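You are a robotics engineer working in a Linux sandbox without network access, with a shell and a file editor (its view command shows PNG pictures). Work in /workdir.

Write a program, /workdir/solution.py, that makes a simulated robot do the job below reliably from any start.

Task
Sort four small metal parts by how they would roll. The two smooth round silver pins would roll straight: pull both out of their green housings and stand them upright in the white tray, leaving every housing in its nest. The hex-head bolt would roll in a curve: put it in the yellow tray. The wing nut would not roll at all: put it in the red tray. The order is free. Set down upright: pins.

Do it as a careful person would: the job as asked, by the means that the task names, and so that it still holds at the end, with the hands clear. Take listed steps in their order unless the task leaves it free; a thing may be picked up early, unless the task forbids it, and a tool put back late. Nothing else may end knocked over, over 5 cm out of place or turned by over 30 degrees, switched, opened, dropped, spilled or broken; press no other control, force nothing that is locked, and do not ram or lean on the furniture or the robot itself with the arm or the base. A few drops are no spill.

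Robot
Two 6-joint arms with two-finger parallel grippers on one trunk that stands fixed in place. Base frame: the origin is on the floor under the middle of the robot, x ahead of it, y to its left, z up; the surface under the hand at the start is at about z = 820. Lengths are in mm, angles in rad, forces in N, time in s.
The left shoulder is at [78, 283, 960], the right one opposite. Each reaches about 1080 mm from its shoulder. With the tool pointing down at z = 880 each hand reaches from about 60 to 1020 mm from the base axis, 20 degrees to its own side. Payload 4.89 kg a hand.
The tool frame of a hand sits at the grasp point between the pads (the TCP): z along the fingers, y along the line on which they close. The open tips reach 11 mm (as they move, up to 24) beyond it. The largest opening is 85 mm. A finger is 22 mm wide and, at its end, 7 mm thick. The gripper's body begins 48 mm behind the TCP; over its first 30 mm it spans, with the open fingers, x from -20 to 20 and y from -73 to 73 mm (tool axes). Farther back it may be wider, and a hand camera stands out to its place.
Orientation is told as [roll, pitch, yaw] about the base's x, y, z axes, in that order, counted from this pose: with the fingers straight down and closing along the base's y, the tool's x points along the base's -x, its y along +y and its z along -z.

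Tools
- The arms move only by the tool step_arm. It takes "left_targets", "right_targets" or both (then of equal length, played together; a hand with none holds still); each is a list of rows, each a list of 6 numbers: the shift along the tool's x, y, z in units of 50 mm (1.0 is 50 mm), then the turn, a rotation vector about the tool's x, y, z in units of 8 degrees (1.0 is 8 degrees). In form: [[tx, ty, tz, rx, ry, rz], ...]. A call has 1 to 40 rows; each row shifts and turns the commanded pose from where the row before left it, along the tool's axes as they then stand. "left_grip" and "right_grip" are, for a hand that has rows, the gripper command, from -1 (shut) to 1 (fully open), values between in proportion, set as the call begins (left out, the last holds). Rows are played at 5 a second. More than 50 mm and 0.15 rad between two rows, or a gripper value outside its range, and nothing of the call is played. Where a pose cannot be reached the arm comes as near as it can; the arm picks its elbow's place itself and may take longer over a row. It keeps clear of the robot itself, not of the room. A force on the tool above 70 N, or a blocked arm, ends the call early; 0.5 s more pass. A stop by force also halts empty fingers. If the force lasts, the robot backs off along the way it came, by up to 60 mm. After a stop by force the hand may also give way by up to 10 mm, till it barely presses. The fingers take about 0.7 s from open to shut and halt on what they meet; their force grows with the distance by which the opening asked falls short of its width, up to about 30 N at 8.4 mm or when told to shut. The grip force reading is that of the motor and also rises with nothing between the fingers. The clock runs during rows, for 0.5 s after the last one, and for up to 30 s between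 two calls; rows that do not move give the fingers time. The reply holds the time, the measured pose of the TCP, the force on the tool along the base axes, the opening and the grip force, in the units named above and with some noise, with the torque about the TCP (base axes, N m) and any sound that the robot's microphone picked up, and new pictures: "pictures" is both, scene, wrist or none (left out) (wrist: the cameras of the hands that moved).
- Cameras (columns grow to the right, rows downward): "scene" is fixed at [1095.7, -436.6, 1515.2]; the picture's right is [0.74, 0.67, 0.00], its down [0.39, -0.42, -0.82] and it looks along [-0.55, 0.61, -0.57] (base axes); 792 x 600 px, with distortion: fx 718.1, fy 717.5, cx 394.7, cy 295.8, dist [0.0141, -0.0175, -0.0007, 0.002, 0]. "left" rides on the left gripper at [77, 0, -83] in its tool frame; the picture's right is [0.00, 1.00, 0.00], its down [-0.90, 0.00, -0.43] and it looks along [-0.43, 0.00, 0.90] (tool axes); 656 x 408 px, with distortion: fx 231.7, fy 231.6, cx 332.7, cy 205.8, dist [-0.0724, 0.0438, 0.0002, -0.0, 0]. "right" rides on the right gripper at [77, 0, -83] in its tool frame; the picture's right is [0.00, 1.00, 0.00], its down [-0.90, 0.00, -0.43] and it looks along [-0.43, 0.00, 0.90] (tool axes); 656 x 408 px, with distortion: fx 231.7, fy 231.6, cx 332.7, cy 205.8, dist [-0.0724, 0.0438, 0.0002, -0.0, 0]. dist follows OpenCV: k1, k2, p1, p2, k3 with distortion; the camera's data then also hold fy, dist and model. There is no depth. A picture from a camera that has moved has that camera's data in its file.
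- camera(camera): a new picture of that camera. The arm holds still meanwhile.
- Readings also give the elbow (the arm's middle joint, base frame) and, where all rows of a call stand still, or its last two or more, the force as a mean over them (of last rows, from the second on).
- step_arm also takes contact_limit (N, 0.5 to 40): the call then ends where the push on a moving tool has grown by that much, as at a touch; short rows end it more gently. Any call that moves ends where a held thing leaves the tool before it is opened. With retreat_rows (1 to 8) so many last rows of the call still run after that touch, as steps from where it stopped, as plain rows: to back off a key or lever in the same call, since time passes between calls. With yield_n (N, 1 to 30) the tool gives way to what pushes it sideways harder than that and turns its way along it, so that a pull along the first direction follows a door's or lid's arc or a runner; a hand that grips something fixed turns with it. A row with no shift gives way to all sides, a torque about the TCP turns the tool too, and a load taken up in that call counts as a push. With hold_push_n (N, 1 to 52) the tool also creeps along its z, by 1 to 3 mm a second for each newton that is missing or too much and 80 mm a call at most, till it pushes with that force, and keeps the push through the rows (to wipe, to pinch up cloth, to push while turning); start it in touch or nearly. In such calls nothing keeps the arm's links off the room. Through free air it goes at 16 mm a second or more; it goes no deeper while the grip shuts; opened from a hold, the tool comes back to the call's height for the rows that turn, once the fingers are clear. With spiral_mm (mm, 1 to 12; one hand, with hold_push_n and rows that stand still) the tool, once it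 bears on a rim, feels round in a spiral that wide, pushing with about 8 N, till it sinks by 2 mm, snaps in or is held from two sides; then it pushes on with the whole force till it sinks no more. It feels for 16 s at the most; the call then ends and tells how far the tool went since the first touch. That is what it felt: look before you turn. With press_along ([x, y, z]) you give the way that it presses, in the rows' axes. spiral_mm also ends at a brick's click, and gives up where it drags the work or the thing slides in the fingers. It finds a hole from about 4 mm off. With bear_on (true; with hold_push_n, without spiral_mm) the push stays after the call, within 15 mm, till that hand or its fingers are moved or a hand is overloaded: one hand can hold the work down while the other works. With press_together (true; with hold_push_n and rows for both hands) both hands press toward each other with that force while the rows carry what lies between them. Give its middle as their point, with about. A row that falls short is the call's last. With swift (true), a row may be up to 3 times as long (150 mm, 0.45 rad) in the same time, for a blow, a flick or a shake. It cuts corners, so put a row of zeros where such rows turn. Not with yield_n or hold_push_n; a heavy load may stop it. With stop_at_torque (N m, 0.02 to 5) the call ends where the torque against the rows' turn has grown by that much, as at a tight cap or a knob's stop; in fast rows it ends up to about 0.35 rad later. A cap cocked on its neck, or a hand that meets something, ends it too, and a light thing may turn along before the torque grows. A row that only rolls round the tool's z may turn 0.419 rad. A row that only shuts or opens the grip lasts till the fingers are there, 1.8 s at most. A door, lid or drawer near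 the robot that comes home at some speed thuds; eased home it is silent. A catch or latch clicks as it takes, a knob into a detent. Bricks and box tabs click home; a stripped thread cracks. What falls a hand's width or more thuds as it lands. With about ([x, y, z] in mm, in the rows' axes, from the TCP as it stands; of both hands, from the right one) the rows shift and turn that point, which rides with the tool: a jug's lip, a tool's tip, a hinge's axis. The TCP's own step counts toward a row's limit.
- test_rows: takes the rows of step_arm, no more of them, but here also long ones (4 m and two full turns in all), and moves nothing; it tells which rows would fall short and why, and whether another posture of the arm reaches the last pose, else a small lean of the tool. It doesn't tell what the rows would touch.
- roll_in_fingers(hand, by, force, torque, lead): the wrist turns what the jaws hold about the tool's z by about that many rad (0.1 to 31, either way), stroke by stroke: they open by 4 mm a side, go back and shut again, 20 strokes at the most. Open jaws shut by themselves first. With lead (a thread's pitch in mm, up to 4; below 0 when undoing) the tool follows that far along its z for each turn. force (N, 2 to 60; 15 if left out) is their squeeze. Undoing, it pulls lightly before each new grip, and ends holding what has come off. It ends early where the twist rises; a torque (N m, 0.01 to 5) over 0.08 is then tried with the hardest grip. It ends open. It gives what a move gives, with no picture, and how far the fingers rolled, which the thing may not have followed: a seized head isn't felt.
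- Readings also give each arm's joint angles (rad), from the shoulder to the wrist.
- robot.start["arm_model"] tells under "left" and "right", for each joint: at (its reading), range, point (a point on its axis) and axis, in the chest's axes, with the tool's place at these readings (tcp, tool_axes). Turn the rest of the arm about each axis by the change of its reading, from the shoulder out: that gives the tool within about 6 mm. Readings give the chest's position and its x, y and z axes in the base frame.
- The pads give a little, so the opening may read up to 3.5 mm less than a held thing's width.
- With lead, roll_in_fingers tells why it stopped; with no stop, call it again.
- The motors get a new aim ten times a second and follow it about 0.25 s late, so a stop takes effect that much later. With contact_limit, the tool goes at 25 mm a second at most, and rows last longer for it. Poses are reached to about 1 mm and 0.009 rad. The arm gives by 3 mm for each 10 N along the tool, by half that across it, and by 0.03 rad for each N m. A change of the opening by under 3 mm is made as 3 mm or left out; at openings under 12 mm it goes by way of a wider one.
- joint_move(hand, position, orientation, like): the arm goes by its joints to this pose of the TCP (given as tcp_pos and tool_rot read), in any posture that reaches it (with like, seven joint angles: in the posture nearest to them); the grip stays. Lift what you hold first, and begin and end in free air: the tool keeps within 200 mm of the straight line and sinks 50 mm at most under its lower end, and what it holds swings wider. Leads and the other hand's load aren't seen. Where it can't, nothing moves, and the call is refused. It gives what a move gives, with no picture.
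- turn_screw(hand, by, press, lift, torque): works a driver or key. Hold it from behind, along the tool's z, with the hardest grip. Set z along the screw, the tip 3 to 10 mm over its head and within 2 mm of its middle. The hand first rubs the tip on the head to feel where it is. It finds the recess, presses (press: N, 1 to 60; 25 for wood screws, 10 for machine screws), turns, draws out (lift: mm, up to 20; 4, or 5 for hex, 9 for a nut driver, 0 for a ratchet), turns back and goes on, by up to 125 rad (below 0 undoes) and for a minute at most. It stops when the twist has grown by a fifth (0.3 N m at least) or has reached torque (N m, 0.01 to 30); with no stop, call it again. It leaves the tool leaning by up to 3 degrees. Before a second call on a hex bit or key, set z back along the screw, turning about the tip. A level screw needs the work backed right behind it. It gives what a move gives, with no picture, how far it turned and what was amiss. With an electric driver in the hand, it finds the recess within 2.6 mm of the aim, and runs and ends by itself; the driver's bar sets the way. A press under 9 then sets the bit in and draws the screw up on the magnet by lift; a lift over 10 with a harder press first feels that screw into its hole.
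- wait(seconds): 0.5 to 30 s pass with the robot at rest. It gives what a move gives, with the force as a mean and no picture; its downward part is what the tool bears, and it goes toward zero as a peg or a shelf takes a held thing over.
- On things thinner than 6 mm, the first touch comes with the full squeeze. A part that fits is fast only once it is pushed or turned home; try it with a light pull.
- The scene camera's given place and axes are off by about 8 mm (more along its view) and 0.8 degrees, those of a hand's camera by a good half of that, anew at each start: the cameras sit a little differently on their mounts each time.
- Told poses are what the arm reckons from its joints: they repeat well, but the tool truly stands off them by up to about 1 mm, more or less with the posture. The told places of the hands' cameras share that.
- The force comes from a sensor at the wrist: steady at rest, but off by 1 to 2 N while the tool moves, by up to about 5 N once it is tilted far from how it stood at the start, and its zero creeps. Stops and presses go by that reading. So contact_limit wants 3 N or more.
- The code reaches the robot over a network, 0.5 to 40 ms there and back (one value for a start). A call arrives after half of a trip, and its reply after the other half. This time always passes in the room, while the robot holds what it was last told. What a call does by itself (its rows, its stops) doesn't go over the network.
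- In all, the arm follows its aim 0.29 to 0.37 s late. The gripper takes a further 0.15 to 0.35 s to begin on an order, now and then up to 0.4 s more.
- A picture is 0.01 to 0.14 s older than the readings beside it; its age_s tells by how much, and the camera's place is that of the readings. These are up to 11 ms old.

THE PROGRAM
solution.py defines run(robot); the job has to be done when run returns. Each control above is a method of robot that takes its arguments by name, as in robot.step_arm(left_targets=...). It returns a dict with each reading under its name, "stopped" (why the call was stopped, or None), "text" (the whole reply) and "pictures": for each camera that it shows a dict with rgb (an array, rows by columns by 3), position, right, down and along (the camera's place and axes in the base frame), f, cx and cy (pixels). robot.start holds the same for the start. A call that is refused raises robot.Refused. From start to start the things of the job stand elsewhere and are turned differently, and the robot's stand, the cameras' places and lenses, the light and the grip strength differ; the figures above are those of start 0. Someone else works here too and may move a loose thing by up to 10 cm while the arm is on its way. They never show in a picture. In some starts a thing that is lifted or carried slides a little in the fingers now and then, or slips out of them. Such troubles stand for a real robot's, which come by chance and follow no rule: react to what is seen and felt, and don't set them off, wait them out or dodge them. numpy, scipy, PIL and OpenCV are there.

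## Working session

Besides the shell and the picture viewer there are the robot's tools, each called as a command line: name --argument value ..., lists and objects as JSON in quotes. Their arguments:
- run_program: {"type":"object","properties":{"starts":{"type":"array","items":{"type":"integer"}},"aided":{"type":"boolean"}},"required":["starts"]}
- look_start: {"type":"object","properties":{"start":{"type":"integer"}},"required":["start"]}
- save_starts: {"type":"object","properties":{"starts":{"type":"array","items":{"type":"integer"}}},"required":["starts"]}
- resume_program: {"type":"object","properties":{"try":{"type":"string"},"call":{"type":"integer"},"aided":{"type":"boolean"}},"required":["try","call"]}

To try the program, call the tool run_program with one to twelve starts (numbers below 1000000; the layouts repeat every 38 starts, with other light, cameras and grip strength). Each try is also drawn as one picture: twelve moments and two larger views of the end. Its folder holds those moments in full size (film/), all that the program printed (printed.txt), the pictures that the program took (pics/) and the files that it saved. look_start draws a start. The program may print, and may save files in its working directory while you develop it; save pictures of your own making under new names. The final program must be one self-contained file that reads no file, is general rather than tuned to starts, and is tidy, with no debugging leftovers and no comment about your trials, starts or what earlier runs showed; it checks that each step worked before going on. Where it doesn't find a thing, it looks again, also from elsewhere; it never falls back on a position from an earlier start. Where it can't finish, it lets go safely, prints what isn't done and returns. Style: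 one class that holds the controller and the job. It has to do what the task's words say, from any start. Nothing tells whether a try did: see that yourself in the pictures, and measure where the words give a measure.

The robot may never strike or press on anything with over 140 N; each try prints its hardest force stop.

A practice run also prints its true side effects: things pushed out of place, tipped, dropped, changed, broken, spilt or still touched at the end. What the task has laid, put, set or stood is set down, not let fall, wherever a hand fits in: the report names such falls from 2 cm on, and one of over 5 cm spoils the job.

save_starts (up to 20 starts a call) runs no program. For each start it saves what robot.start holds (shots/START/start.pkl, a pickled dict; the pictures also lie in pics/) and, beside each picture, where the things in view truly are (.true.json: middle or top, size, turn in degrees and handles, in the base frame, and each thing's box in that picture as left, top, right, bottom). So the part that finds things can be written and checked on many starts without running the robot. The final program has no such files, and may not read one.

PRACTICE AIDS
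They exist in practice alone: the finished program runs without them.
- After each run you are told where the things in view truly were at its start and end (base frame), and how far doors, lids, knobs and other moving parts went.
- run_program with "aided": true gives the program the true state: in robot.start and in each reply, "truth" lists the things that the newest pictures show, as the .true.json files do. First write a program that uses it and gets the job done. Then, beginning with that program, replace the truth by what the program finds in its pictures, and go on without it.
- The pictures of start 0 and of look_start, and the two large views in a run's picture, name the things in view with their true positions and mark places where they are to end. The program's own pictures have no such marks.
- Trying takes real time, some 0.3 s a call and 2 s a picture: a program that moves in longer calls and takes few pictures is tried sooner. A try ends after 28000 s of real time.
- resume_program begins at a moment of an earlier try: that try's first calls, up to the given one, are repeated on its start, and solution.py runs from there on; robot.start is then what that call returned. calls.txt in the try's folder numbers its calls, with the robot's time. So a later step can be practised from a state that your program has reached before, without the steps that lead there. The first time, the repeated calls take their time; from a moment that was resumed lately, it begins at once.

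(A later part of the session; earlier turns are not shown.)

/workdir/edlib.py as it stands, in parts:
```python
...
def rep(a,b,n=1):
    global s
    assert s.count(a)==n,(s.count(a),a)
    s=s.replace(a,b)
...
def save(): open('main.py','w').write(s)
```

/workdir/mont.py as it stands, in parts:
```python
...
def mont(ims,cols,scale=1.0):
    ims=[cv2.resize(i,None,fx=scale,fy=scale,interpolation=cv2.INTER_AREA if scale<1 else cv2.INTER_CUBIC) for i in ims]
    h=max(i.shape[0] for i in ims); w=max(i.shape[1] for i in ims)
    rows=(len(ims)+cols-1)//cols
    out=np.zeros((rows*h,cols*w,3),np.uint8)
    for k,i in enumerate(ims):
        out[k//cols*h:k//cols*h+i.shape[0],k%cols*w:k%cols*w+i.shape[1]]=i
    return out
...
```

View /workdir/runs/020_start1005/film.png

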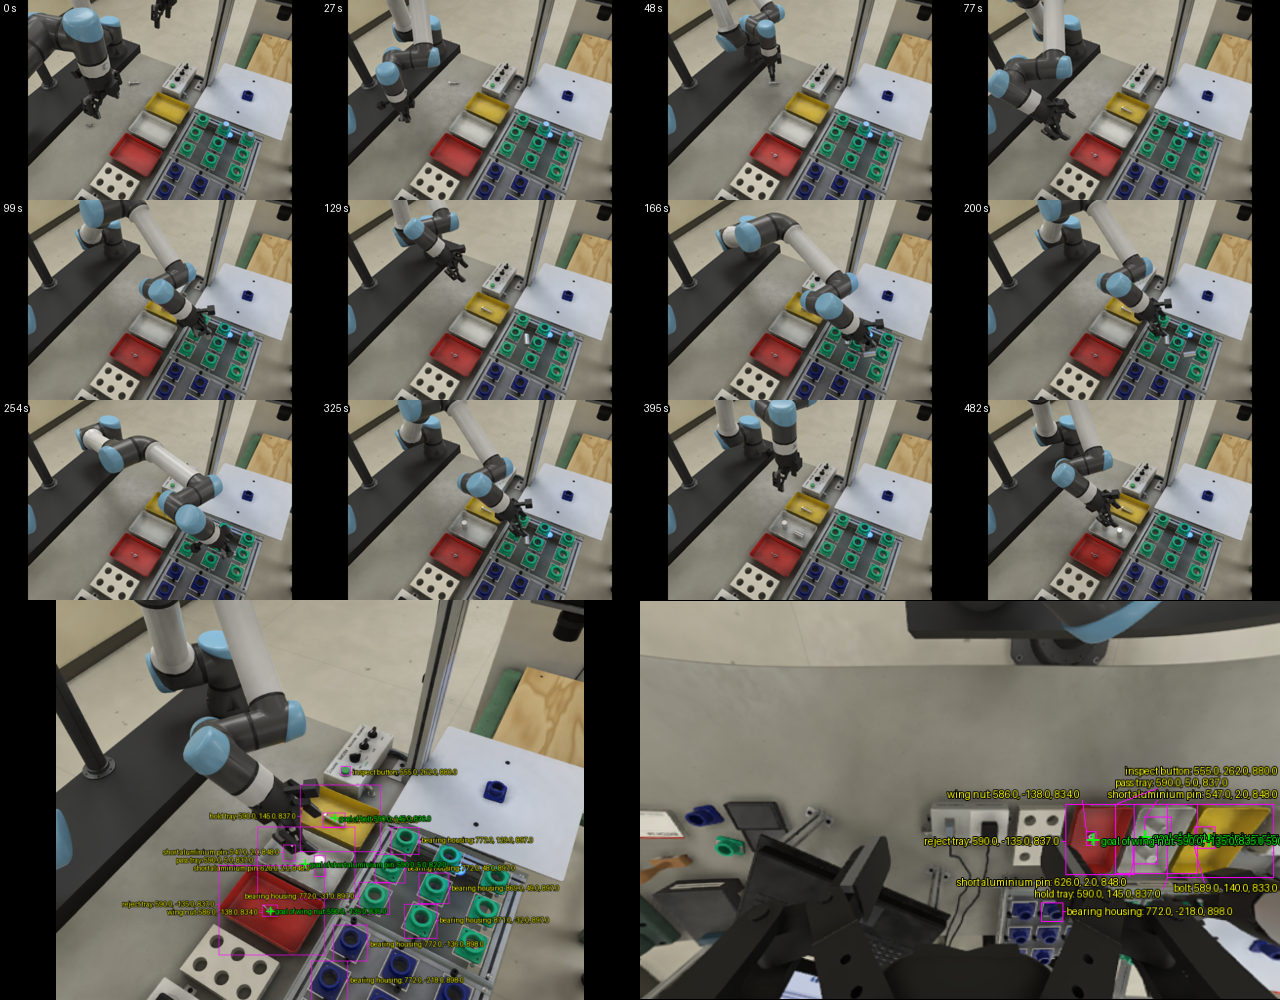

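```bash
cd /workdir && ls runs/020_start1005 && cat runs/020_start1005/printed.txt && sed -n 60,275p runs/020_start1005/calls.txt | cut -c1-150 | head -120
```

```text
calls.txt
film
film.png
pics
printed.txt
solution.py
pins: the fingers are empty
pins: the fingers are empty
done
60 82.6 s camera
61 83.7 s step_arm
62 83.9 s test_rows
63 85.3 s step_arm
64 87.8 s step_arm
65 88.6 s step_arm
66 88.6 s camera
67 89.5 s step_arm
68 91.1 s step_arm
69 92.5 s step_arm
70 92.5 s camera
71 93.8 s step_arm
72 93.8 s camera
73 93.9 s test_rows
74 96.0 s step_arm
75 96.0 s test_rows
76 99.3 s step_arm
77 100.1 s step_arm
78 102.6 s step_arm
79 102.6 s camera
80 104.3 s step_arm
81 104.3 s camera
82 109.8 s step_arm
83 109.8 s camera
84 121.8 s step_arm
85 121.8 s camera
86 123.4 s step_arm
87 123.4 s camera
88 125.9 s step_arm
89 125.9 s camera
90 127.8 s step_arm
91 127.8 s camera
92 129.5 s step_arm
93 129.5 s camera
94 131.3 s step_arm
95 131.3 s camera
96 135.9 s step_arm
97 135.9 s camera
98 137.1 s step_arm
99 137.1 s camera
100 147.8 s step_arm
101 150.0 s test_rows
102 151.5 s step_arm
103 154.5 s step_arm
104 155.3 s step_arm
105 155.3 s camera
106 156.2 s step_arm
107 157.8 s step_arm
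108 159.2 s step_arm
109 159.2 s camera
110 160.5 s step_arm
111 160.5 s camera
112 160.6 s test_rows
113 162.6 s step_arm
114 162.6 s test_rows
115 165.8 s step_arm
116 166.6 s step_arm
117 168.8 s step_arm
118 168.8 s camera
119 170.5 s step_arm
120 170.5 s camera
121 176.0 s step_arm
122 176.0 s camera
123 186.5 s step_arm
124 186.5 s camera
125 188.4 s step_arm
126 188.4 s camera
127 190.8 s step_arm
128 190.8 s camera
129 192.7 s step_arm
130 192.8 s camera
131 194.4 s step_arm
132 194.4 s camera
133 196.2 s step_arm
134 196.3 s camera
135 200.4 s step_arm
136 200.4 s camera
137 201.7 s step_arm
138 201.7 s camera
139 215.6 s step_arm
140 215.6 s camera
141 216.8 s step_arm
142 216.8 s camera
143 226.5 s step_arm
144 226.5 s camera
145 227.8 s step_arm
146 227.8 s camera
147 239.9 s step_arm
148 244.3 s test_rows
149 251.1 s step_arm
150 253.7 s step_arm
151 254.6 s step_arm
152 257.4 s step_arm
153 258.8 s step_arm
154 260.0 s step_arm
155 260.0 s test_rows
156 261.0 s step_arm
157 261.0 s test_rows
158 269.5 s step_arm
159 269.5 s camera
160 269.8 s test_rows
161 278.6 s step_arm
162 280.5 s step_arm
163 281.9 s step_arm
164 283.2 s step_arm
165 284.0 s step_arm
166 285.6 s step_arm
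167 285.6 s camera
168 286.5 s step_arm
169 288.3 s step_arm
170 288.3 s camera
171 289.9 s step_arm
172 290.0 s camera
173 295.5 s step_arm
174 295.5 s camera
175 307.1 s step_arm
176 307.1 s camera
177 308.0 s step_arm
178 309.8 s step_arm
179 309.8 s camera
```

View /workdir/runs/020_start1003/film.png

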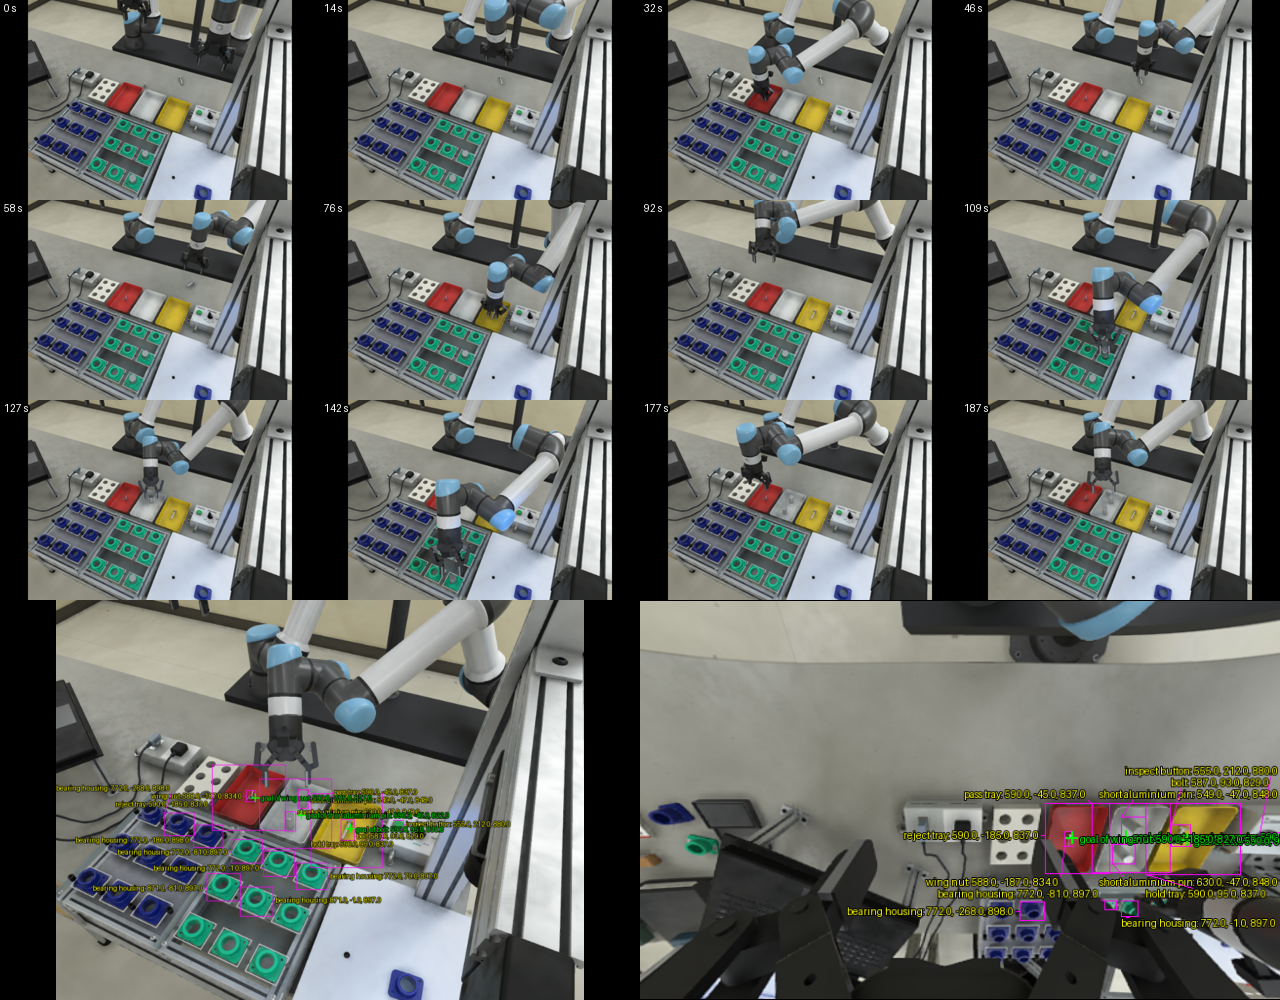

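```bash
cd /workdir && sed -n 25,70p runs/020_start1003/calls.txt | tr '\n' ';' ; ls runs/020_start1003/pics | grep png | tr '\n' ' '; cat mont.py; cat edlib.py
```

```text
25 36.7 s camera;26 39.3 s step_arm;27 39.3 s camera;28 42.3 s step_arm;29 42.3 s camera;30 44.3 s step_arm;31 46.5 s step_arm;32 46.5 s camera;33 47.5 s step_arm;34 49.7 s step_arm;35 51.1 s step_arm;36 52.5 s step_arm;37 53.7 s step_arm;38 55.5 s step_arm;39 55.6 s camera;40 57.9 s step_arm;41 58.0 s camera;42 59.5 s step_arm;43 61.7 s step_arm;44 61.8 s camera;45 62.7 s step_arm;46 64.9 s step_arm;47 66.3 s step_arm;48 67.5 s step_arm;49 70.4 s step_arm;50 70.4 s camera;51 71.3 s step_arm;52 72.1 s step_arm;53 74.5 s step_arm;54 75.9 s step_arm;55 77.3 s step_arm;56 78.9 s step_arm;57 78.9 s camera;58 84.7 s step_arm;59 86.5 s step_arm;60 86.5 s camera;61 87.8 s step_arm;62 87.8 s camera;63 89.5 s step_arm;64 89.5 s camera;65 92.0 s step_arm;66 92.0 s camera;67 93.9 s step_arm;68 94.0 s camera;69 95.7 s step_arm;70 95.7 s camera;000_left.png 000_right.png 000_scene.png 003_left.png 006_left.png 009_left.png 011_left.png 015_left.png 022_left.png 030_left.png 033_left.png 035_left.png 039_left.png 047_left.png 050_left.png 053_left.png 061_left.png 069_left.png 073_left.png 075_left.png 077_left.png 080_left.png 082_left.png 084_left.png 087_left.png 094_left.png 098_left.png 101_left.png 107_left.png 116_left.png 119_left.png 122_left.png 129_left.png 133_left.png 135_left.png 142_left.png 151_left.png 153_left.png 157_left.png 159_left.png 161_left.png 164_left.png import sys,cv2,numpy as np
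def mont(ims,cols,scale=1.0):
    ims=[cv2.resize(i,None,fx=scale,fy=scale,interpolation=cv2.INTER_AREA if scale<1 else cv2.INTER_CUBIC) for i in ims]
    h=max(i.shape[0] for i in ims); w=max(i.shape[1] for i in ims)
    rows=(len(ims)+cols-1)//cols
    out=np.zeros((rows*h,cols*w,3),np.uint8)
    for k,i in enumerate(ims):
        out[k//cols*h:k//cols*h+i.shape[0],k%cols*w:k%cols*w+i.shape[1]]=i
    return out
if __name__=='__main__':
    out,cols,scale=sys.argv[1],int(sys.argv[2]),float(sys.argv[3])
    cv2.imwrite(out,mont([cv2.imread(f) for f in sys.argv[4:]],cols,scale))
s=open('main.py').read()
def rep(a,b,n=1):
    global s
    assert s.count(a)==n,(s.count(a),a)
    s=s.replace(a,b)
def between(a,b,new):
    global s
    i=s.index(a); j=s.index(b,i)
    s=s[:i]+new+s[j:]
def save(): open('main.py','w').write(s)
```

```bash
cd /workdir && python3 - <<'E'
import cv2
from mont import mont
fs=['020_start1003/pics/047_left.png','020_start1003/pics/050_left.png','020_start1003/pics/053_left.png','020_start1003/pics/061_left.png','020_start1003/pics/069_left.png','020_start1003/pics/159_left.png']
cv2.imwrite('m.png',mont([cv2.imread('runs/'+f)[110:330,220:450] for f in fs],3,1.8))
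E
```

```text
(no output)
```

View /workdir/m.png

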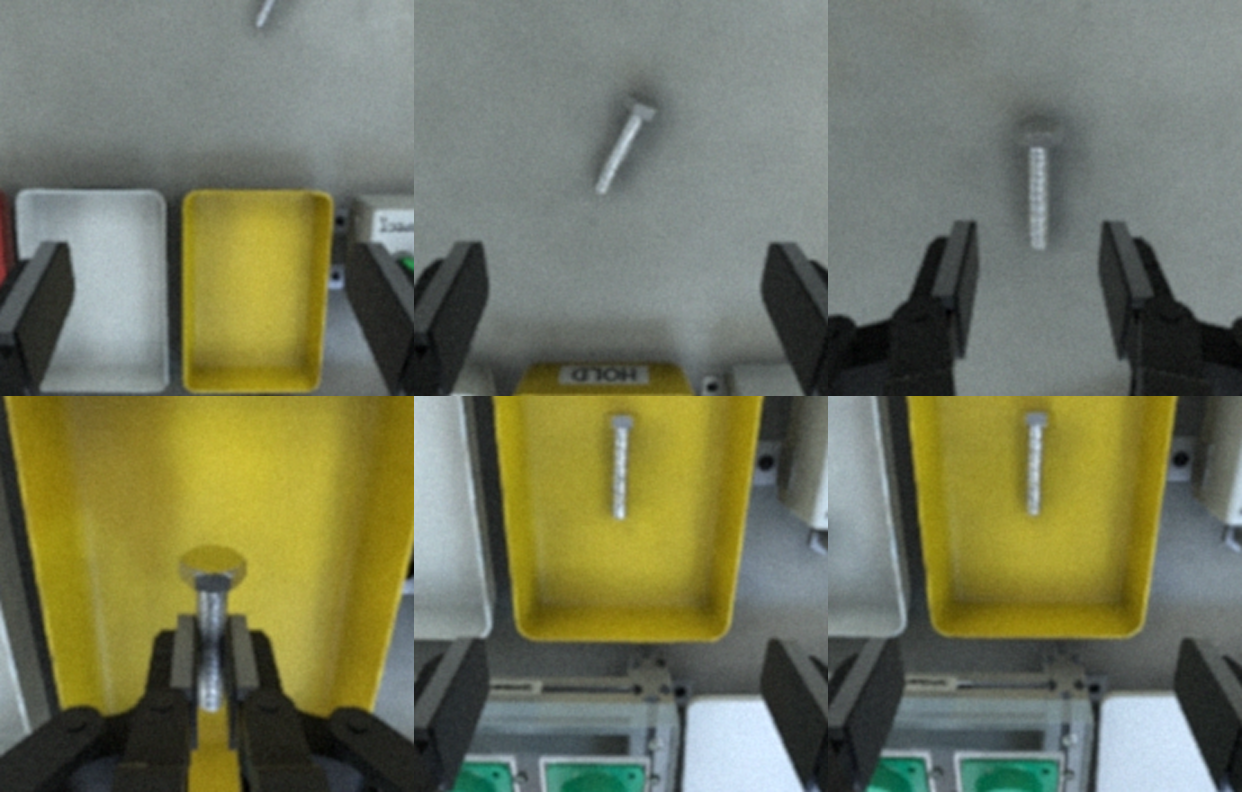

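```bash
cd /workdir && cat tail.py; echo -----; cat job_cock.py; echo -----; cat show.py
```

```text
# ======== dev only
import pickle as _pk, time as _tm, sys as _sys
_LOG=open('log.txt','w'); _V=[]
np.set_printoptions(precision=1,suppress=True,linewidth=200)
def log(*a): _LOG.write(' '.join(str(x) for x in a)+'\n'); _LOG.flush()
def _wrap(name,show):
    f=globals()[name]
    def g(*a,**k):
        r=f(*a,**k)
        if _sys._getframe(1).f_code.co_name!='find_tray': log('   ',name,show(a,r))
        return r
    globals()[name]=g
_wrap('fit_mount',lambda a,r:(r[0],round(r[1],2)))
_wrap('fit_tray',lambda a,r:(a[1],r[0],round(r[1],2)))
_wrap('find_tray',lambda a,r:(a[1],r))
_wrap('find_islands',lambda a,r:[(p[:2],round(np.degrees(p[2])),round(l)) for p,l in r])
_wrap('find_rack',lambda a,r:r)
_wrap('fit_top',lambda a,r:(r[0],round(r[1],2)))
_wrap('fit_pin',lambda a,r:(a[1],'->',r[0].centre,(r[0].axis*100).round(),round(float(r[1]),2)))
class Dev(Sorter):
    def look(self):
        r=self.robot.camera(camera='left'); pic=r['pictures']['left']
        M=np.zeros(4) if self.mount is None else self.mount
        who='/'.join(_sys._getframe(k).f_code.co_name for k in (4,3,2))
        _V.append(dict(tag=who,pic=dict(pic,rgb=cv2.imencode('.png',np.ascontiguousarray(pic['rgb']))[1]),tcp=self.tcp,rot=self.reading['left_tool_rot'],gap=self.gap,M=M,truth=r.get('truth'),trays=dict(self.trays),rack=self.rack))
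        self.truth=r.get('truth') or []
        log('LOOK',len(_V)-1,who,[(t['name'][-4:],t['centre'],t['yaw'],t['tilt']) for t in self.truth if t['name'] in('bolt','wing nut','short aluminium pin')])
        return make_view(pic,self.tcp,self.axes,self.gap,M)
    def play(self,hand,stops,step,**o):
        r=super().play(hand,stops,step,**o); l=self.reading; position,axes=stops[-1]
        if len(stops)>1: log('   via',[tuple(p.round().astype(int).tolist()) for p,_ in stops[::3]])
        log('t%.0f'%l['time_s'],_sys._getframe(1).f_code.co_name,position,np.degrees(tool_angles(axes)).round(),'err',np.array(l[hand+'_tcp_pos'])-position,'F',l[hand+'_wrist_force'],'gap',self.gap,l['left_gripper_force'],(l['stopped'] or '')[:90])
        return r
    def take_pin(self,g,o):
        log('GRASP',g.pin.centre,(g.pin.axis*100).round(),'stands',g.stands,'n',g.pin.number,'rot',np.degrees(tool_angles(g.axes)).round(),'off',g.offset,'open',o,'cost',round(g.cost,2))
        return super().take_pin(g,o)
    def lift_pin(self,g):
        o=g.offset.copy(); r=super().lift_pin(g); log('SLIDE',round(float(np.linalg.norm(g.offset-o)),1),r); return r
    def note_release(self,p,a):
        g=self.grasp; super().note_release(p,a)
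        if g: log('FOOT',g.pin.number,self.feet[g.pin.number],'tcp',self.tcp,_sys._getframe(1).f_code.co_name)
def run(robot):
    d=Dev(robot)
    try: JOB(d)
    finally: _pk.dump(_V,open('log.pkl','wb'))
def JOB(d): d.run()
-----
ROUNDS_=6
def JOB(d):
    rng=np.random.default_rng(int(d.tcp[0]*10)); d.prepare(); d.find_trays(); d.find_rack(); A=leaning_axes(); W=d.trays['white']
    P=lambda:sorted([t for t in d.truth if 'alum' in t['name']],key=lambda t:t['centre'][0])
    show=lambda:[(t['centre'],t['tilt']) for t in P()]
    homes=sorted(d.find_pins(),key=lambda p:p.centre[0])
    d.attempt('pins'); d.withdraw()
    for n in range(ROUNDS_):
        if not d.stood: return
        pin=max(d.stood,key=lambda p:p.centre[0]); d.stood=[p for p in d.stood if p is not pin]; home=homes[1-n%2]; had=len(d.stood)
        try:
            g=next(pin_grasps(pin)); d.take_pin(g,49.); d.lift_pin(g); off=d.axes@g.offset
            e=rng.uniform(1,3)*heading(rng.uniform(0,7))-[rng.choice([0,0,6,14]),0,0]
            d.move(at(d.tcp,1000)); d.move(at(home.centre-off+e,1000)); d.move(at(home.centre+e,931+rng.uniform(2,8))-off)
            d.wake=(d.tcp,d.axes); d.note_release(*d.wake); d.play('left',[(d.tcp+8*UP,A)],10.,left_grip=-0.25)
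        except RuntimeError as e: log('X real slip')
        d.withdraw(); d.look_from(at(home.centre,1000)-[30,0,0],A); q=P()[-1]
        log('X DROP',(np.array(q['centre'])-home.centre).round(),'tilt',q['tilt'],'far' if n%2==0 else 'near'); t0=d.reading['time_s']
        d.attempt('pins'); d.withdraw(); d.look_from(at(W,1030),A); log('X END %.0fs'%(d.reading['time_s']-t0),show())
        if len(d.stood)<=had: return
-----
import sys,glob,re
for f in sorted(glob.glob(f'/workdir/runs/{sys.argv[1]}/log.txt')):
    print('==',f.split('/')[-2]); last=None; L=open(f).read().split('\n'); c=lambda x:re.sub(r'\s+',' ',x.replace('array','')).replace('.0,',',').replace('.0]',']').replace('[ ','[').replace('(','').replace(')','').replace('. ',' ').replace('.]',']').replace('.,',',').replace(', ',',')
    for i,l in enumerate(L):
        if l.startswith('LOOK'):
            m=re.findall(r"\(' pin', (.*?\]), (.*?), (.*?)\)",l)
            if m: last=' '.join('%s y%s t%s'%(a.replace('.0','').replace(' ',''),b[:-2],c_) for a,b,c_ in m)
        if l.startswith('    fit_pin'): print('    fit',c(l.split('->')[1][2:]))
        if l.startswith('GRASP') and not ('911. ]' in l or '847.' in l or '848.' in l): print('   ',c(re.sub(r'off \[.*?\]|n \d ','',l)),'| T',last)
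        if l.startswith(('X ','DROP','END')): print(' ',c(l))
    print('  printed:',open(f.replace('log.txt','printed.txt')).read().strip().replace('\n',' / ')[-400:])
```

```bash
cd /workdir && cp main.py main_v3.py && python3 - <<'E'
import edlib as e
e.rep("np.radians([40, 52, 65, 78, 90, 102, 115, 128])","np.radians([40, 25, 52, 65, 78, 90, 102, 115, 128])")
e.rep("cost = (14 - shift) / 40 if stands else 1 + abs(shift) / 40 + abs(np.cos(lean))","cost = (14 - shift) / 40 + (lean < 0.5) if stands else 1 + abs(shift) / 40 + abs(np.cos(lean))")
e.save()
E
cat main.py tail.py job_cock.py > solution.py; grep -n "lean < 0.5" main.py | awk '{print length($0)}'
```

```text
110
```

run_program --starts '[2001,2004,2012,2021,2027,2034]' --aided true

```text
start 2001: the program ran to its end; ended at 1209 s after 689 calls; force stops 0; side effects: none; picture: runs/021_start2001/film.png
truly, at the start (base frame, mm): short aluminium pin middle [871.0, 179.0, 911.0], turned -90.0 degrees; pass tray top [590.0, 55.0, 822.0], turned -90.0 degrees; short aluminium pin middle [972.0, 179.0, 911.0], turned -90.0 degrees; bolt middle [251.0, 66.0, 829.0], turned 117.0 degrees; hold tray middle [590.0, 195.0, 837.0], turned -90.0 degrees; wing nut middle [376.0, 25.0, 830.0], turned 141.0 degrees; reject tray middle [590.0, -85.0, 837.0], turned -90.0 degrees; inspect button middle [555.0, 312.0, 880.0], slid to -0.0 (shut 0.0, open 4.0); recipe dial middle [555.0, 367.0, 880.0], turned to -45.0 degrees (shut -45.0, open 45.0); beacon switch middle [555.0, 422.0, 880.0], turned to 90.0 degrees (shut 0.0, open 90.0); bearing housing middle [772.0, -248.0, 898.0], turned -90.0 degrees; bearing housing middle [772.0, -168.0, 898.0], turned -90.0 degrees; laptop power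 plug middle [540.0, -347.0, 865.0], turned 90.0 degrees; pin block middle [585.0, -225.0, 832.0], turned 0.0 degrees; camera switch middle [555.0, 475.0, 880.0], turned to 90.0 degrees (shut 0.0, open 90.0); bearing housing middle [772.0, 179.0, 897.0], turned -91.0 degrees
truly, at the end (base frame, mm): short aluminium pin middle [547.0, 55.0, 848.0], turned -89.0 degrees; pass tray top [591.0, 55.0, 822.0], turned -90.0 degrees; short aluminium pin middle [627.0, 54.0, 848.0], turned 75.0 degrees; bolt middle [251.0, 66.0, 829.0], turned 117.0 degrees; hold tray middle [590.0, 195.0, 837.0], turned -90.0 degrees; wing nut middle [376.0, 25.0, 830.0], turned 141.0 degrees; reject tray middle [590.0, -85.0, 837.0], turned -90.0 degrees; pass tray middle [591.0, 55.0, 837.0], turned -90.0 degrees; bearing housing middle [772.0, 19.0, 897.0], turned -90.0 degrees; bearing housing middle [772.0, 98.0, 897.0], turned -90.0 degrees; bearing housing middle [772.0, 179.0, 897.0], turned -91.0 degrees; bearing housing middle [772.0, -86.0, 898.0], turned -91.0 degrees; inspect button middle [555.0, 312.0, 880.0], slid to -0.0 (shut 0.0, open 4.0); bearing housing middle [871.0, 18.0, 897.0], turned -90.0 degrees; bearing housing middle [871.0, 99.0, 897.0], turned -90.0 degrees; bearing housing middle [772.0, -168.0, 898.0], turned -90.0 degrees
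truly, parts that move: inspect button slides from 0 (shut) to 4 (open) mm: -0 at the start, -0 to -0 on the way, -0 at the end; recipe dial turns from -45 (shut) to 45 (open) degrees: -45 at the start, -45 to -45 on the way, -45 at the end; beacon switch turns from 0 (shut) to 90 (open) degrees: 90 at the start, 90 to 90 on the way, 90 at the end; camera switch turns from 0 (shut) to 90 (open) degrees: 90 at the start, 90 to 90 on the way, 90 at the end
pins: the fingers are empty
pins: there is no support at the height expected

start 2004: the program ran to its end; ended at 271 s after 149 calls; force stops 0; side effects: short pin tipped; short pin on the floor; short pin was dropped, not set down; short aluminium pin was let fall 89 cm into its place; picture: runs/021_start2004/film.png
truly, at the start (base frame, mm): short aluminium pin middle [871.0, 129.0, 911.0], turned -90.0 degrees; pass tray top [590.0, 5.0, 822.0], turned -90.0 degrees; short aluminium pin middle [972.0, 129.0, 911.0], turned -90.0 degrees; bolt middle [296.0, 186.0, 829.0], turned 171.0 degrees; hold tray middle [590.0, 145.0, 837.0], turned -90.0 degrees; wing nut middle [345.0, -99.0, 830.0], turned 110.0 degrees; reject tray middle [590.0, -135.0, 837.0], turned -90.0 degrees; inspect button middle [555.0, 262.0, 880.0], slid to -0.0 (shut 0.0, open 4.0); recipe dial middle [555.0, 317.0, 880.0], turned to -45.0 degrees (shut -45.0, open 45.0); beacon switch middle [555.0, 372.0, 880.0], turned to 90.0 degrees (shut 0.0, open 90.0); camera switch middle [555.0, 425.0, 880.0], turned to 90.0 degrees (shut 0.0, open 90.0); bearing housing middle [772.0, 129.0, 897.0], turned -91.0 degrees; pass tray middle [590.0, 5.0, 837.0], turned -90.0 degrees; pin block middle [585.0, -275.0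, 832.0], turned 0.0 degrees; bearing housing middle [772.0, 48.0, 897.0], turned -90.0 degrees; bearing housing middle [772.0, -136.0, 898.0], turned -91.0 degrees
truly, at the end (base frame, mm): short aluminium pin middle [548.0, 6.0, 848.0], turned -90.0 degrees; pass tray top [590.0, 5.0, 822.0], turned -90.0 degrees; bolt middle [296.0, 186.0, 829.0], turned 171.0 degrees; hold tray middle [590.0, 145.0, 837.0], turned -90.0 degrees; wing nut middle [345.0, -99.0, 830.0], turned 110.0 degrees; reject tray middle [590.0, -135.0, 837.0], turned -90.0 degrees; pass tray middle [590.0, 5.0, 837.0], turned -90.0 degrees; bearing housing middle [772.0, -31.0, 897.0], turned -90.0 degrees; bearing housing middle [772.0, 48.0, 897.0], turned -90.0 degrees; bearing housing middle [772.0, 129.0, 897.0], turned -91.0 degrees; bearing housing middle [772.0, -136.0, 898.0], turned -91.0 degrees; inspect button middle [555.0, 262.0, 880.0], slid to -0.0 (shut 0.0, open 4.0); bearing housing middle [871.0, -32.0, 897.0], turned -90.0 degrees; bearing housing middle [871.0, 49.0, 897.0], turned -90.0 degrees; bearing housing middle [772.0, -218.0, 898.0], turned -90.0 degrees; bearing housing middle [871.0, 129.0, 897.0], turned -90.0 degrees
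truly, parts that move: inspect button slides from 0 (shut) to 4 (open) mm: -0 at the start, -0 to -0 on the way, -0 at the end; recipe dial turns from -45 (shut) to 45 (open) degrees: -45 at the start, -45 to -45 on the way, -45 at the end; beacon switch turns from 0 (shut) to 90 (open) degrees: 90 at the start, 90 to 90 on the way, 90 at the end; camera switch turns from 0 (shut) to 90 (open) degrees: 90 at the start, 90 to 90 on the way, 90 at the end
a pin was not found

start 2012: the program ran to its end; ended at 1130 s after 703 calls; force stops 0; side effects: short pin tipped; picture: runs/021_start2012/film.png
truly, at the start (base frame, mm): short aluminium pin middle [871.0, 129.0, 911.0], turned -90.0 degrees; pass tray top [590.0, 5.0, 822.0], turned -90.0 degrees; short aluminium pin middle [972.0, 129.0, 911.0], turned -90.0 degrees; bolt middle [389.0, -8.0, 829.0], turned 37.0 degrees; hold tray middle [590.0, 145.0, 837.0], turned -90.0 degrees; wing nut middle [358.0, -76.0, 830.0], turned 24.0 degrees; reject tray middle [590.0, -135.0, 837.0], turned -90.0 degrees; pin block middle [585.0, -275.0, 832.0], turned 0.0 degrees; bearing housing middle [772.0, -136.0, 898.0], turned -91.0 degrees; pass tray middle [590.0, 5.0, 837.0], turned -90.0 degrees; bearing housing middle [772.0, -218.0, 898.0], turned -90.0 degrees; bearing housing middle [772.0, -31.0, 897.0], turned -90.0 degrees; laptop power plug middle [540.0, -397.0, 865.0], turned 90.0 degrees; bearing housing middle [772.0, -298.0, 898.0], turned -90.0 degrees; inspect button middle [555.0, 262.0, 880.0], slid to -0.0 (shut 0.0, open 4.0); bearing housing middle [772.0, 49.0, 897.0], turned -90.0 degrees
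truly, at the end (base frame, mm): short aluminium pin middle [545.0, 3.0, 848.0], turned -91.0 degrees; pass tray top [590.0, 5.0, 822.0], turned -90.0 degrees; short aluminium pin middle [624.0, 3.0, 848.0], turned 67.0 degrees; bolt middle [389.0, -8.0, 829.0], turned 37.0 degrees; hold tray middle [580.0, 147.0, 837.0], turned -93.0 degrees; wing nut middle [358.0, -76.0, 830.0], turned 24.0 degrees; reject tray middle [590.0, -135.0, 837.0], turned -90.0 degrees; pass tray middle [590.0, 5.0, 837.0], turned -90.0 degrees; bearing housing middle [772.0, -31.0, 897.0], turned -90.0 degrees; bearing housing middle [772.0, 49.0, 897.0], turned -90.0 degrees; bearing housing middle [772.0, 129.0, 897.0], turned -91.0 degrees; bearing housing middle [772.0, -136.0, 898.0], turned -91.0 degrees; inspect button middle [555.0, 262.0, 880.0], slid to -0.0 (shut 0.0, open 4.0); bearing housing middle [871.0, -31.0, 897.0], turned -90.0 degrees; bearing housing middle [871.0, 49.0, 897.0], turned -90.0 degrees; bearing housing middle [772.0, -218.0, 898.0], turned -90.0 degrees
truly, parts that move: inspect button slides from 0 (shut) to 4 (open) mm: -0 at the start, -0 to -0 on the way, -0 at the end; recipe dial turns from -45 (shut) to 45 (open) degrees: -45 at the start, -45 to -45 on the way, -45 at the end; beacon switch turns from 0 (shut) to 90 (open) degrees: 90 at the start, 90 to 90 on the way, 90 at the end; camera switch turns from 0 (shut) to 90 (open) degrees: 90 at the start, 90 to 90 on the way, 90 at the end
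pins: the fingers are empty
pins: the fingers are empty

start 2021: the program ran to its end; ended at 1212 s after 796 calls; force stops 0; side effects: short pin tipped; picture: runs/021_start2021/film.png
truly, at the start (base frame, mm): short aluminium pin middle [871.0, 129.0, 911.0], turned -90.0 degrees; pass tray top [590.0, 5.0, 822.0], turned -90.0 degrees; short aluminium pin middle [972.0, 129.0, 911.0], turned -90.0 degrees; bolt middle [248.0, -35.0, 829.0], turned 114.0 degrees; hold tray middle [590.0, 145.0, 837.0], turned -90.0 degrees; wing nut middle [336.0, -70.0, 830.0], turned -156.0 degrees; reject tray middle [590.0, -135.0, 837.0], turned -90.0 degrees; inspect button middle [555.0, 262.0, 880.0], slid to -0.0 (shut 0.0, open 4.0); pin block middle [585.0, -275.0, 832.0], turned 0.0 degrees; laptop power plug middle [540.0, -397.0, 865.0], turned 90.0 degrees; recipe dial middle [555.0, 317.0, 880.0], turned to -45.0 degrees (shut -45.0, open 45.0); bearing housing middle [772.0, -218.0, 898.0], turned -90.0 degrees; bearing housing middle [772.0, -298.0, 898.0], turned -90.0 degrees; bearing housing middle [772.0, -136.0, 898.0], turned -91.0 degrees; beacon switch middle [555.0, 372.0, 880.0], turned to 90.0 degrees (shut 0.0, open 90.0); camera data plug middle [540.0, -483.0, 877.0], turned 90.0 degrees
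truly, at the end (base frame, mm): short aluminium pin middle [546.0, 4.0, 848.0], turned -85.0 degrees; pass tray top [591.0, 5.0, 822.0], turned -90.0 degrees; short aluminium pin middle [629.0, 3.0, 848.0], turned 52.0 degrees; bolt middle [248.0, -35.0, 829.0], turned 114.0 degrees; hold tray middle [590.0, 145.0, 837.0], turned -90.0 degrees; wing nut middle [336.0, -70.0, 830.0], turned -156.0 degrees; reject tray middle [590.0, -135.0, 837.0], turned -90.0 degrees; pass tray middle [591.0, 5.0, 837.0], turned -90.0 degrees; bearing housing middle [772.0, -31.0, 897.0], turned -90.0 degrees; bearing housing middle [772.0, 48.0, 897.0], turned -90.0 degrees; bearing housing middle [772.0, 129.0, 897.0], turned -91.0 degrees; bearing housing middle [772.0, -136.0, 898.0], turned -91.0 degrees; inspect button middle [555.0, 262.0, 880.0], slid to -0.0 (shut 0.0, open 4.0); bearing housing middle [871.0, -32.0, 897.0], turned -90.0 degrees; bearing housing middle [871.0, 49.0, 897.0], turned -90.0 degrees; bearing housing middle [772.0, -218.0, 898.0], turned -90.0 degrees
truly, parts that move: inspect button slides from 0 (shut) to 4 (open) mm: -0 at the start, -0 to -0 on the way, -0 at the end; recipe dial turns from -45 (shut) to 45 (open) degrees: -45 at the start, -45 to -45 on the way, -45 at the end; beacon switch turns from 0 (shut) to 90 (open) degrees: 90 at the start, 90 to 90 on the way, 90 at the end; camera switch turns from 0 (shut) to 90 (open) degrees: 90 at the start, 90 to 90 on the way, 90 at the end
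pins: no place in the tray suits this grasp
pins: there is no support at the height expected

start 2027: the program ran to its end; ended at 914 s after 571 calls; force stops 0; side effects: none; picture: runs/021_start2027/film.png
truly, at the start (base frame, mm): short aluminium pin middle [871.0, 229.0, 911.0], turned -90.0 degrees; pass tray top [590.0, 105.0, 822.0], turned -90.0 degrees; short aluminium pin middle [972.0, 229.0, 911.0], turned -90.0 degrees; bolt middle [353.0, 208.0, 829.0], turned -33.0 degrees; hold tray middle [590.0, 245.0, 837.0], turned -90.0 degrees; wing nut middle [398.0, 46.0, 830.0], turned -112.0 degrees; reject tray middle [590.0, -35.0, 837.0], turned -90.0 degrees; inspect button middle [555.0, 362.0, 880.0], slid to -0.0 (shut 0.0, open 4.0); recipe dial middle [555.0, 417.0, 880.0], turned to -45.0 degrees (shut -45.0, open 45.0); pin block middle [585.0, -175.0, 832.0], turned 0.0 degrees; pass tray middle [590.0, 105.0, 837.0], turned -90.0 degrees; beacon switch middle [555.0, 472.0, 880.0], turned to 90.0 degrees (shut 0.0, open 90.0); laptop power plug middle [540.0, -297.0, 865.0], turned 90.0 degrees; camera switch middle [555.0, 525.0, 880.0], turned to 90.0 degrees (shut 0.0, open 90.0); bearing housing middle [772.0, -36.0, 898.0], turned -91.0 degrees; bearing housing middle [772.0, -118.0, 898.0], turned -90.0 degrees
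truly, at the end (base frame, mm): short aluminium pin middle [545.0, 103.0, 848.0], turned -90.0 degrees; pass tray top [590.0, 105.0, 822.0], turned -90.0 degrees; short aluminium pin middle [625.0, 102.0, 848.0], turned 1.0 degrees; bolt middle [353.0, 208.0, 829.0], turned -33.0 degrees; hold tray middle [590.0, 245.0, 837.0], turned -90.0 degrees; wing nut middle [398.0, 46.0, 830.0], turned -112.0 degrees; reject tray middle [590.0, -35.0, 837.0], turned -90.0 degrees; pass tray middle [590.0, 105.0, 837.0], turned -90.0 degrees; bearing housing middle [772.0, 69.0, 897.0], turned -90.0 degrees; bearing housing middle [770.0, 147.0, 897.0], turned -90.0 degrees; bearing housing middle [772.0, 229.0, 897.0], turned -91.0 degrees; bearing housing middle [772.0, -36.0, 898.0], turned -91.0 degrees; inspect button middle [555.0, 362.0, 880.0], slid to -0.0 (shut 0.0, open 4.0); bearing housing middle [871.0, 68.0, 897.0], turned -90.0 degrees; bearing housing middle [772.0, -118.0, 898.0], turned -90.0 degrees; bearing housing middle [871.0, 149.0, 897.0], turned -90.0 degrees
truly, parts that move: inspect button slides from 0 (shut) to 4 (open) mm: -0 at the start, -0 to -0 on the way, -0 at the end; recipe dial turns from -45 (shut) to 45 (open) degrees: -45 at the start, -45 to -45 on the way, -45 at the end; beacon switch turns from 0 (shut) to 90 (open) degrees: 90 at the start, 90 to 90 on the way, 90 at the end; camera switch turns from 0 (shut) to 90 (open) degrees: 90 at the start, 90 to 90 on the way, 90 at the end

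start 2034: the program ran to its end; ended at 189 s after 151 calls; force stops 0; side effects: short pin tipped; picture: runs/021_start2034/film.png
truly, at the start (base frame, mm): short aluminium pin middle [871.0, 79.0, 911.0], turned -90.0 degrees; pass tray top [590.0, -45.0, 822.0], turned -90.0 degrees; short aluminium pin middle [972.0, 79.0, 911.0], turned -90.0 degrees; bolt middle [308.0, 65.0, 829.0], turned -28.0 degrees; hold tray middle [590.0, 95.0, 837.0], turned -90.0 degrees; wing nut middle [391.0, -112.0, 830.0], turned -38.0 degrees; reject tray middle [590.0, -185.0, 837.0], turned -90.0 degrees; bearing housing middle [772.0, -268.0, 898.0], turned -90.0 degrees; bearing housing middle [772.0, -186.0, 898.0], turned -91.0 degrees; pin block middle [585.0, -325.0, 832.0], turned 0.0 degrees; inspect button middle [555.0, 212.0, 880.0], slid to -0.0 (shut 0.0, open 4.0); bearing housing middle [772.0, -348.0, 898.0], turned -90.0 degrees; laptop power plug middle [540.0, -447.0, 865.0], turned 90.0 degrees; recipe dial middle [555.0, 267.0, 880.0], turned to -45.0 degrees (shut -45.0, open 45.0); bearing housing middle [772.0, -81.0, 897.0], turned -90.0 degrees; beacon switch middle [555.0, 322.0, 880.0], turned to 90.0 degrees (shut 0.0, open 90.0)
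truly, at the end (base frame, mm): short aluminium pin middle [548.0, -46.0, 848.0], turned -90.0 degrees; pass tray top [590.0, -45.0, 822.0], turned -90.0 degrees; short aluminium pin middle [1042.0, 243.0, 893.0], turned -114.0 degrees; bolt middle [308.0, 65.0, 829.0], turned -28.0 degrees; hold tray middle [590.0, 95.0, 837.0], turned -90.0 degrees; wing nut middle [391.0, -112.0, 830.0], turned -38.0 degrees; reject tray middle [590.0, -185.0, 837.0], turned -90.0 degrees; pass tray middle [590.0, -45.0, 837.0], turned -90.0 degrees; bearing housing middle [772.0, -81.0, 897.0], turned -90.0 degrees; bearing housing middle [772.0, -2.0, 897.0], turned -90.0 degrees; bearing housing middle [772.0, 79.0, 897.0], turned -91.0 degrees; bearing housing middle [772.0, -186.0, 898.0], turned -91.0 degrees; inspect button middle [555.0, 212.0, 880.0], slid to -0.0 (shut 0.0, open 4.0); bearing housing middle [871.0, -82.0, 897.0], turned -90.0 degrees; bearing housing middle [871.0, -1.0, 897.0], turned -90.0 degrees; bearing housing middle [772.0, -268.0, 898.0], turned -90.0 degrees
truly, parts that move: inspect button slides from 0 (shut) to 4 (open) mm: -0 at the start, -0 to -0 on the way, -0 at the end; recipe dial turns from -45 (shut) to 45 (open) degrees: -45 at the start, -45 to -45 on the way, -45 at the end; beacon switch turns from 0 (shut) to 90 (open) degrees: 90 at the start, 90 to 90 on the way, 90 at the end; camera switch turns from 0 (shut) to 90 (open) degrees: 90 at the start, 90 to 90 on the way, 90 at the end
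pins: the hand does not reach its place
pins: the hand does not reach its place
pins: the hand does not reach its place
pins: the hand does not reach its place
pins: the hand does not reach its place
pins: the hand does not reach its place
```

```bash
cd /workdir && cp main.py solution.py && python3 show.py '021_*' | cut -c1-200 | grep -v '^    fit' 
```

```text
== 021_start2001
  X DROP [-7 -1 20] tilt 0 far
    GRASP [966.7 178.4 931 ] [0 0 100] stands True rot [0 40 -155] open 49.0 cost 0.0 | T [548,54,848] y-91 t0 [966,179,931] y-92 t0
    GRASP [921.2 176.9 915 ] [0 0 100] stands True rot [0 40 -155] open 49.0 cost 0.0 | T [548,54,848] y-91 t0 [921,178,914] y-92 t0
  X END 176s [[548,54,848],0,[627,54,848],0]
  X real slip
  X DROP [-245 -133 -63] tilt 0 near
  X END 77s [[548,54,848],0,[628,55,848],0]
  X real slip
  X DROP [-367 -136 -74] tilt 90 far
    GRASP [606.5 45 838 ] [-92 -39 -4] stands False rot [-0 -2 23] open 49.0 cost 1.0 | T [548,54,848] y-91 t0 [606,44,837] y-66 t90
    GRASP [626.7 54.5 836 ] [-100 -1 1] stands True rot [0 -24 1] open 49.0 cost 0.0 | T [548,54,848] y-91 t0 [627,54,836] y-90 t90
  X END 182s [[547,55,848],0,[626,54,848],0]
  X DROP [-12 -1 20] tilt 0 near
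    GRASP [858.4 177.1 931 ] [0 0 100] stands True rot [0 40 -155] open 49.0 cost 0.0 | T [547,55,848] y-89 t0 [859,178,931] y88 t0
  X END 93s [[547,55,848],0,[626,55,848],0]
  X DROP [8 1 14] tilt 23 far
    GRASP [980.7 181.3 925.6] [35 8 94] stands True rot [-6 32 -157] open 49.0 cost 0.27 | T [547,55,848] y-89 t0 [981,181,925] y83 t23
  X END 209s [[547,55,848],0,[627,54,848],0]
  X DROP [1 8 14] tilt 23 near
    GRASP [873.5 197.9 915 ] [0 0 100] stands True rot [0 40 -155] open 49.0 cost 0.0 | T [547,55,848] y-89 t0 [872,187,925] y78 t23
  X END 250s [[547,55,848],0,[627,54,848],0]
  printed: pins: the fingers are empty / pins: there is no support at the height expected
== 021_start2004
  X DROP [131 -12 -898] tilt 90 far
  X END 140s [[548,6,848],0,[1102,113,13],90]
  printed: a pin was not found
== 021_start2012
  X real slip
  X DROP [-351 -129 -63] tilt 0 far
  X END 78s [[545,3,848],0,[624,4,848],0]
  X DROP [-6 -3 20] tilt 0 near
    GRASP [864.3 126.6 931 ] [0 0 100] stands True rot [0 40 -155] open 49.0 cost 0.0 | T [545,3,848] y-91 t0 [865,127,931] y-92 t0
  X END 242s [[545,3,848],0,[626,3,848],180]
  X DROP [-12 1 14] tilt 149 far
    GRASP [951.9 133.4 915 ] [0 0 100] stands True rot [0 40 -155] open 49.0 cost 0.0 | T [545,3,848] y-91 t0 [961,131,925] y81 t149
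  X END 288s [[545,3,848],0,[624,2,848],180]
  X DROP [-11 1 20] tilt 180 near
    GRASP [859.6 130.5 931 ] [0 0 100] stands True rot [0 40 -155] open 49.0 cost 0.0 | T [545,3,848] y-91 t0 [860,131,931] y87 t180
  X END 91s [[545,3,848],0,[624,2,848],180]
  X DROP [-2 -0 0] tilt 180 far
  X END 44s [[545,3,848],0,[625,2,848],180]
  X DROP [-9 -2 14] tilt 154 near
    GRASP [853.7 126.1 915 ] [0 0 100] stands True rot [0 40 -155] open 49.0 cost 0.0 | T [545,3,848] y-91 t0 [862,128,925] y67 t154
  X END 163s [[545,3,848],0,[624,3,848],180]
  printed: pins: the fingers are empty / pins: the fingers are empty
== 021_start2021
  X DROP [26 -13 3] tilt 127 far
    GRASP [998.7 117.4 915.5] [72 -33 -61] stands False rot [24 -8 -47] open 39.0 cost 3.31 | T [548,3,848] y-91 t0 [998,117,914] y-132 t127
    GRASP [646.8 33.7 835 ] [89 -46 -4] stands False rot [0 2 -27] open 33.0 cost 1.18 | T [548,2,848] y-91 t0 [646,32,837] y63 t90
    GRASP [629 5.5 835.2] [-86 -50 -4] stands True rot [-0 -27 30] open 49.0 cost 0.0 | T [548,2,848] y-91 t0 [628,4,836] y-60 t90
  X END 392s [[545,4,848],0,[628,4,848],0]
  X DROP [-10 -6 14] tilt 28 near
    GRASP [853.3 121.2 915 ] [0 0 100] stands True rot [0 40 -155] open 49.0 cost 0.0 | T [545,4,848] y-85 t0 [862,124,925] y154 t28
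  X END 270s [[546,4,848],0,[629,3,848],0]
  X DROP [-14 1 20] tilt 0 far
    GRASP [958.4 131.7 931 ] [0 0 100] stands True rot [0 40 -155] open 49.0 cost 0.0 | T [546,4,848] y-86 t0 [958,131,931] y160 t0
  X END 91s [[546,4,848],0,[627,2,848],0]
  X DROP [41 18 3] tilt 180 near
    GRASP [913.4 148 915 ] [0 0 100] stands True rot [0 40 -155] open 49.0 cost 0.0 | T [546,4,848] y-86 t0 [913,148,914] y52 t180
  X END 103s [[546,4,848],0,[628,3,848],180]
  X DROP [-14 -1 20] tilt 180 far
    GRASP [958.8 129.5 931 ] [0 0 100] stands True rot [0 40 -155] open 49.0 cost 0.0 | T [546,4,848] y-86 t0 [958,129,931] y52 t180
  X END 95s [[546,4,848],0,[629,3,848],180]
  X DROP [-2 -1 0] tilt 180 near
  X END 38s [[546,4,848],0,[629,3,848],180]
  printed: pins: no place in the tray suits this grasp / pins: there is no support at the height expected
== 021_start2027
  X DROP [-15 -2 20] tilt 0 far
    GRASP [958.1 229.7 931 ] [0 0 100] stands True rot [0 40 -155] open 49.0 cost 0.0 | T [545,103,848] y-90 t0 [957,229,931] y-91 t0
  X END 97s [[545,103,848],0,[623,101,848],0]
  X DROP [-71 -52 -8] tilt 92 near
    GRASP [801.5 182.1 903.2] [-97 26 0] stands False rot [0 0 -15] open 39.0 cost 1.35 | T [545,103,848] y-90 t0 [801,179,903] y-103 t92
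    GRASP [625.5 105.1 837.5] [-100 -1 -0] stands True rot [0 -25 1] open 49.0 cost 0.0 | T [545,103,848] y-90 t0 [625,102,836] y-91 t90
  X END 203s [[545,103,848],0,[626,103,848],180]
  X DROP [-12 4 20] tilt 180 far
    GRASP [960.9 235.7 931 ] [0 0 100] stands True rot [0 40 -155] open 49.0 cost 0.0 | T [545,103,848] y-90 t0 [960,235,931] y142 t180
  X END 96s [[545,103,848],0,[625,103,848],180]
  X DROP [41 -22 3] tilt 0 near
    GRASP [913.2 209.8 915 ] [0 0 100] stands True rot [0 40 -155] open 49.0 cost 0.0 | T [545,103,848] y-90 t0 [913,209,914] y-11 t0
  X END 110s [[545,103,848],0,[625,101,848],0]
  X DROP [-8 -2 20] tilt 0 far
    GRASP [964.1 230.1 931 ] [0 0 100] stands True rot [0 40 -155] open 49.0 cost 0.0 | T [545,103,848] y-90 t0 [964,229,931] y-6 t0
  X END 99s [[545,103,848],0,[625,102,848],0]
  X DROP [-11 -4 20] tilt 0 near
    GRASP [861.2 228.4 931 ] [0 0 100] stands True rot [0 40 -155] open 49.0 cost 0.0 | T [545,103,848] y-90 t0 [861,227,931] y1 t0
  X END 90s [[545,103,848],0,[625,102,848],0]
  printed: 
== 021_start2034
  X DROP [67 164 -18] tilt 90 far
  X END 57s [[548,-46,848],0,[1042,243,893],90]
  printed: pins: the hand does not reach its place / pins: the hand does not reach its place / pins: the hand does not reach its place / pins: the hand does not reach its place / pins: the hand does n
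```

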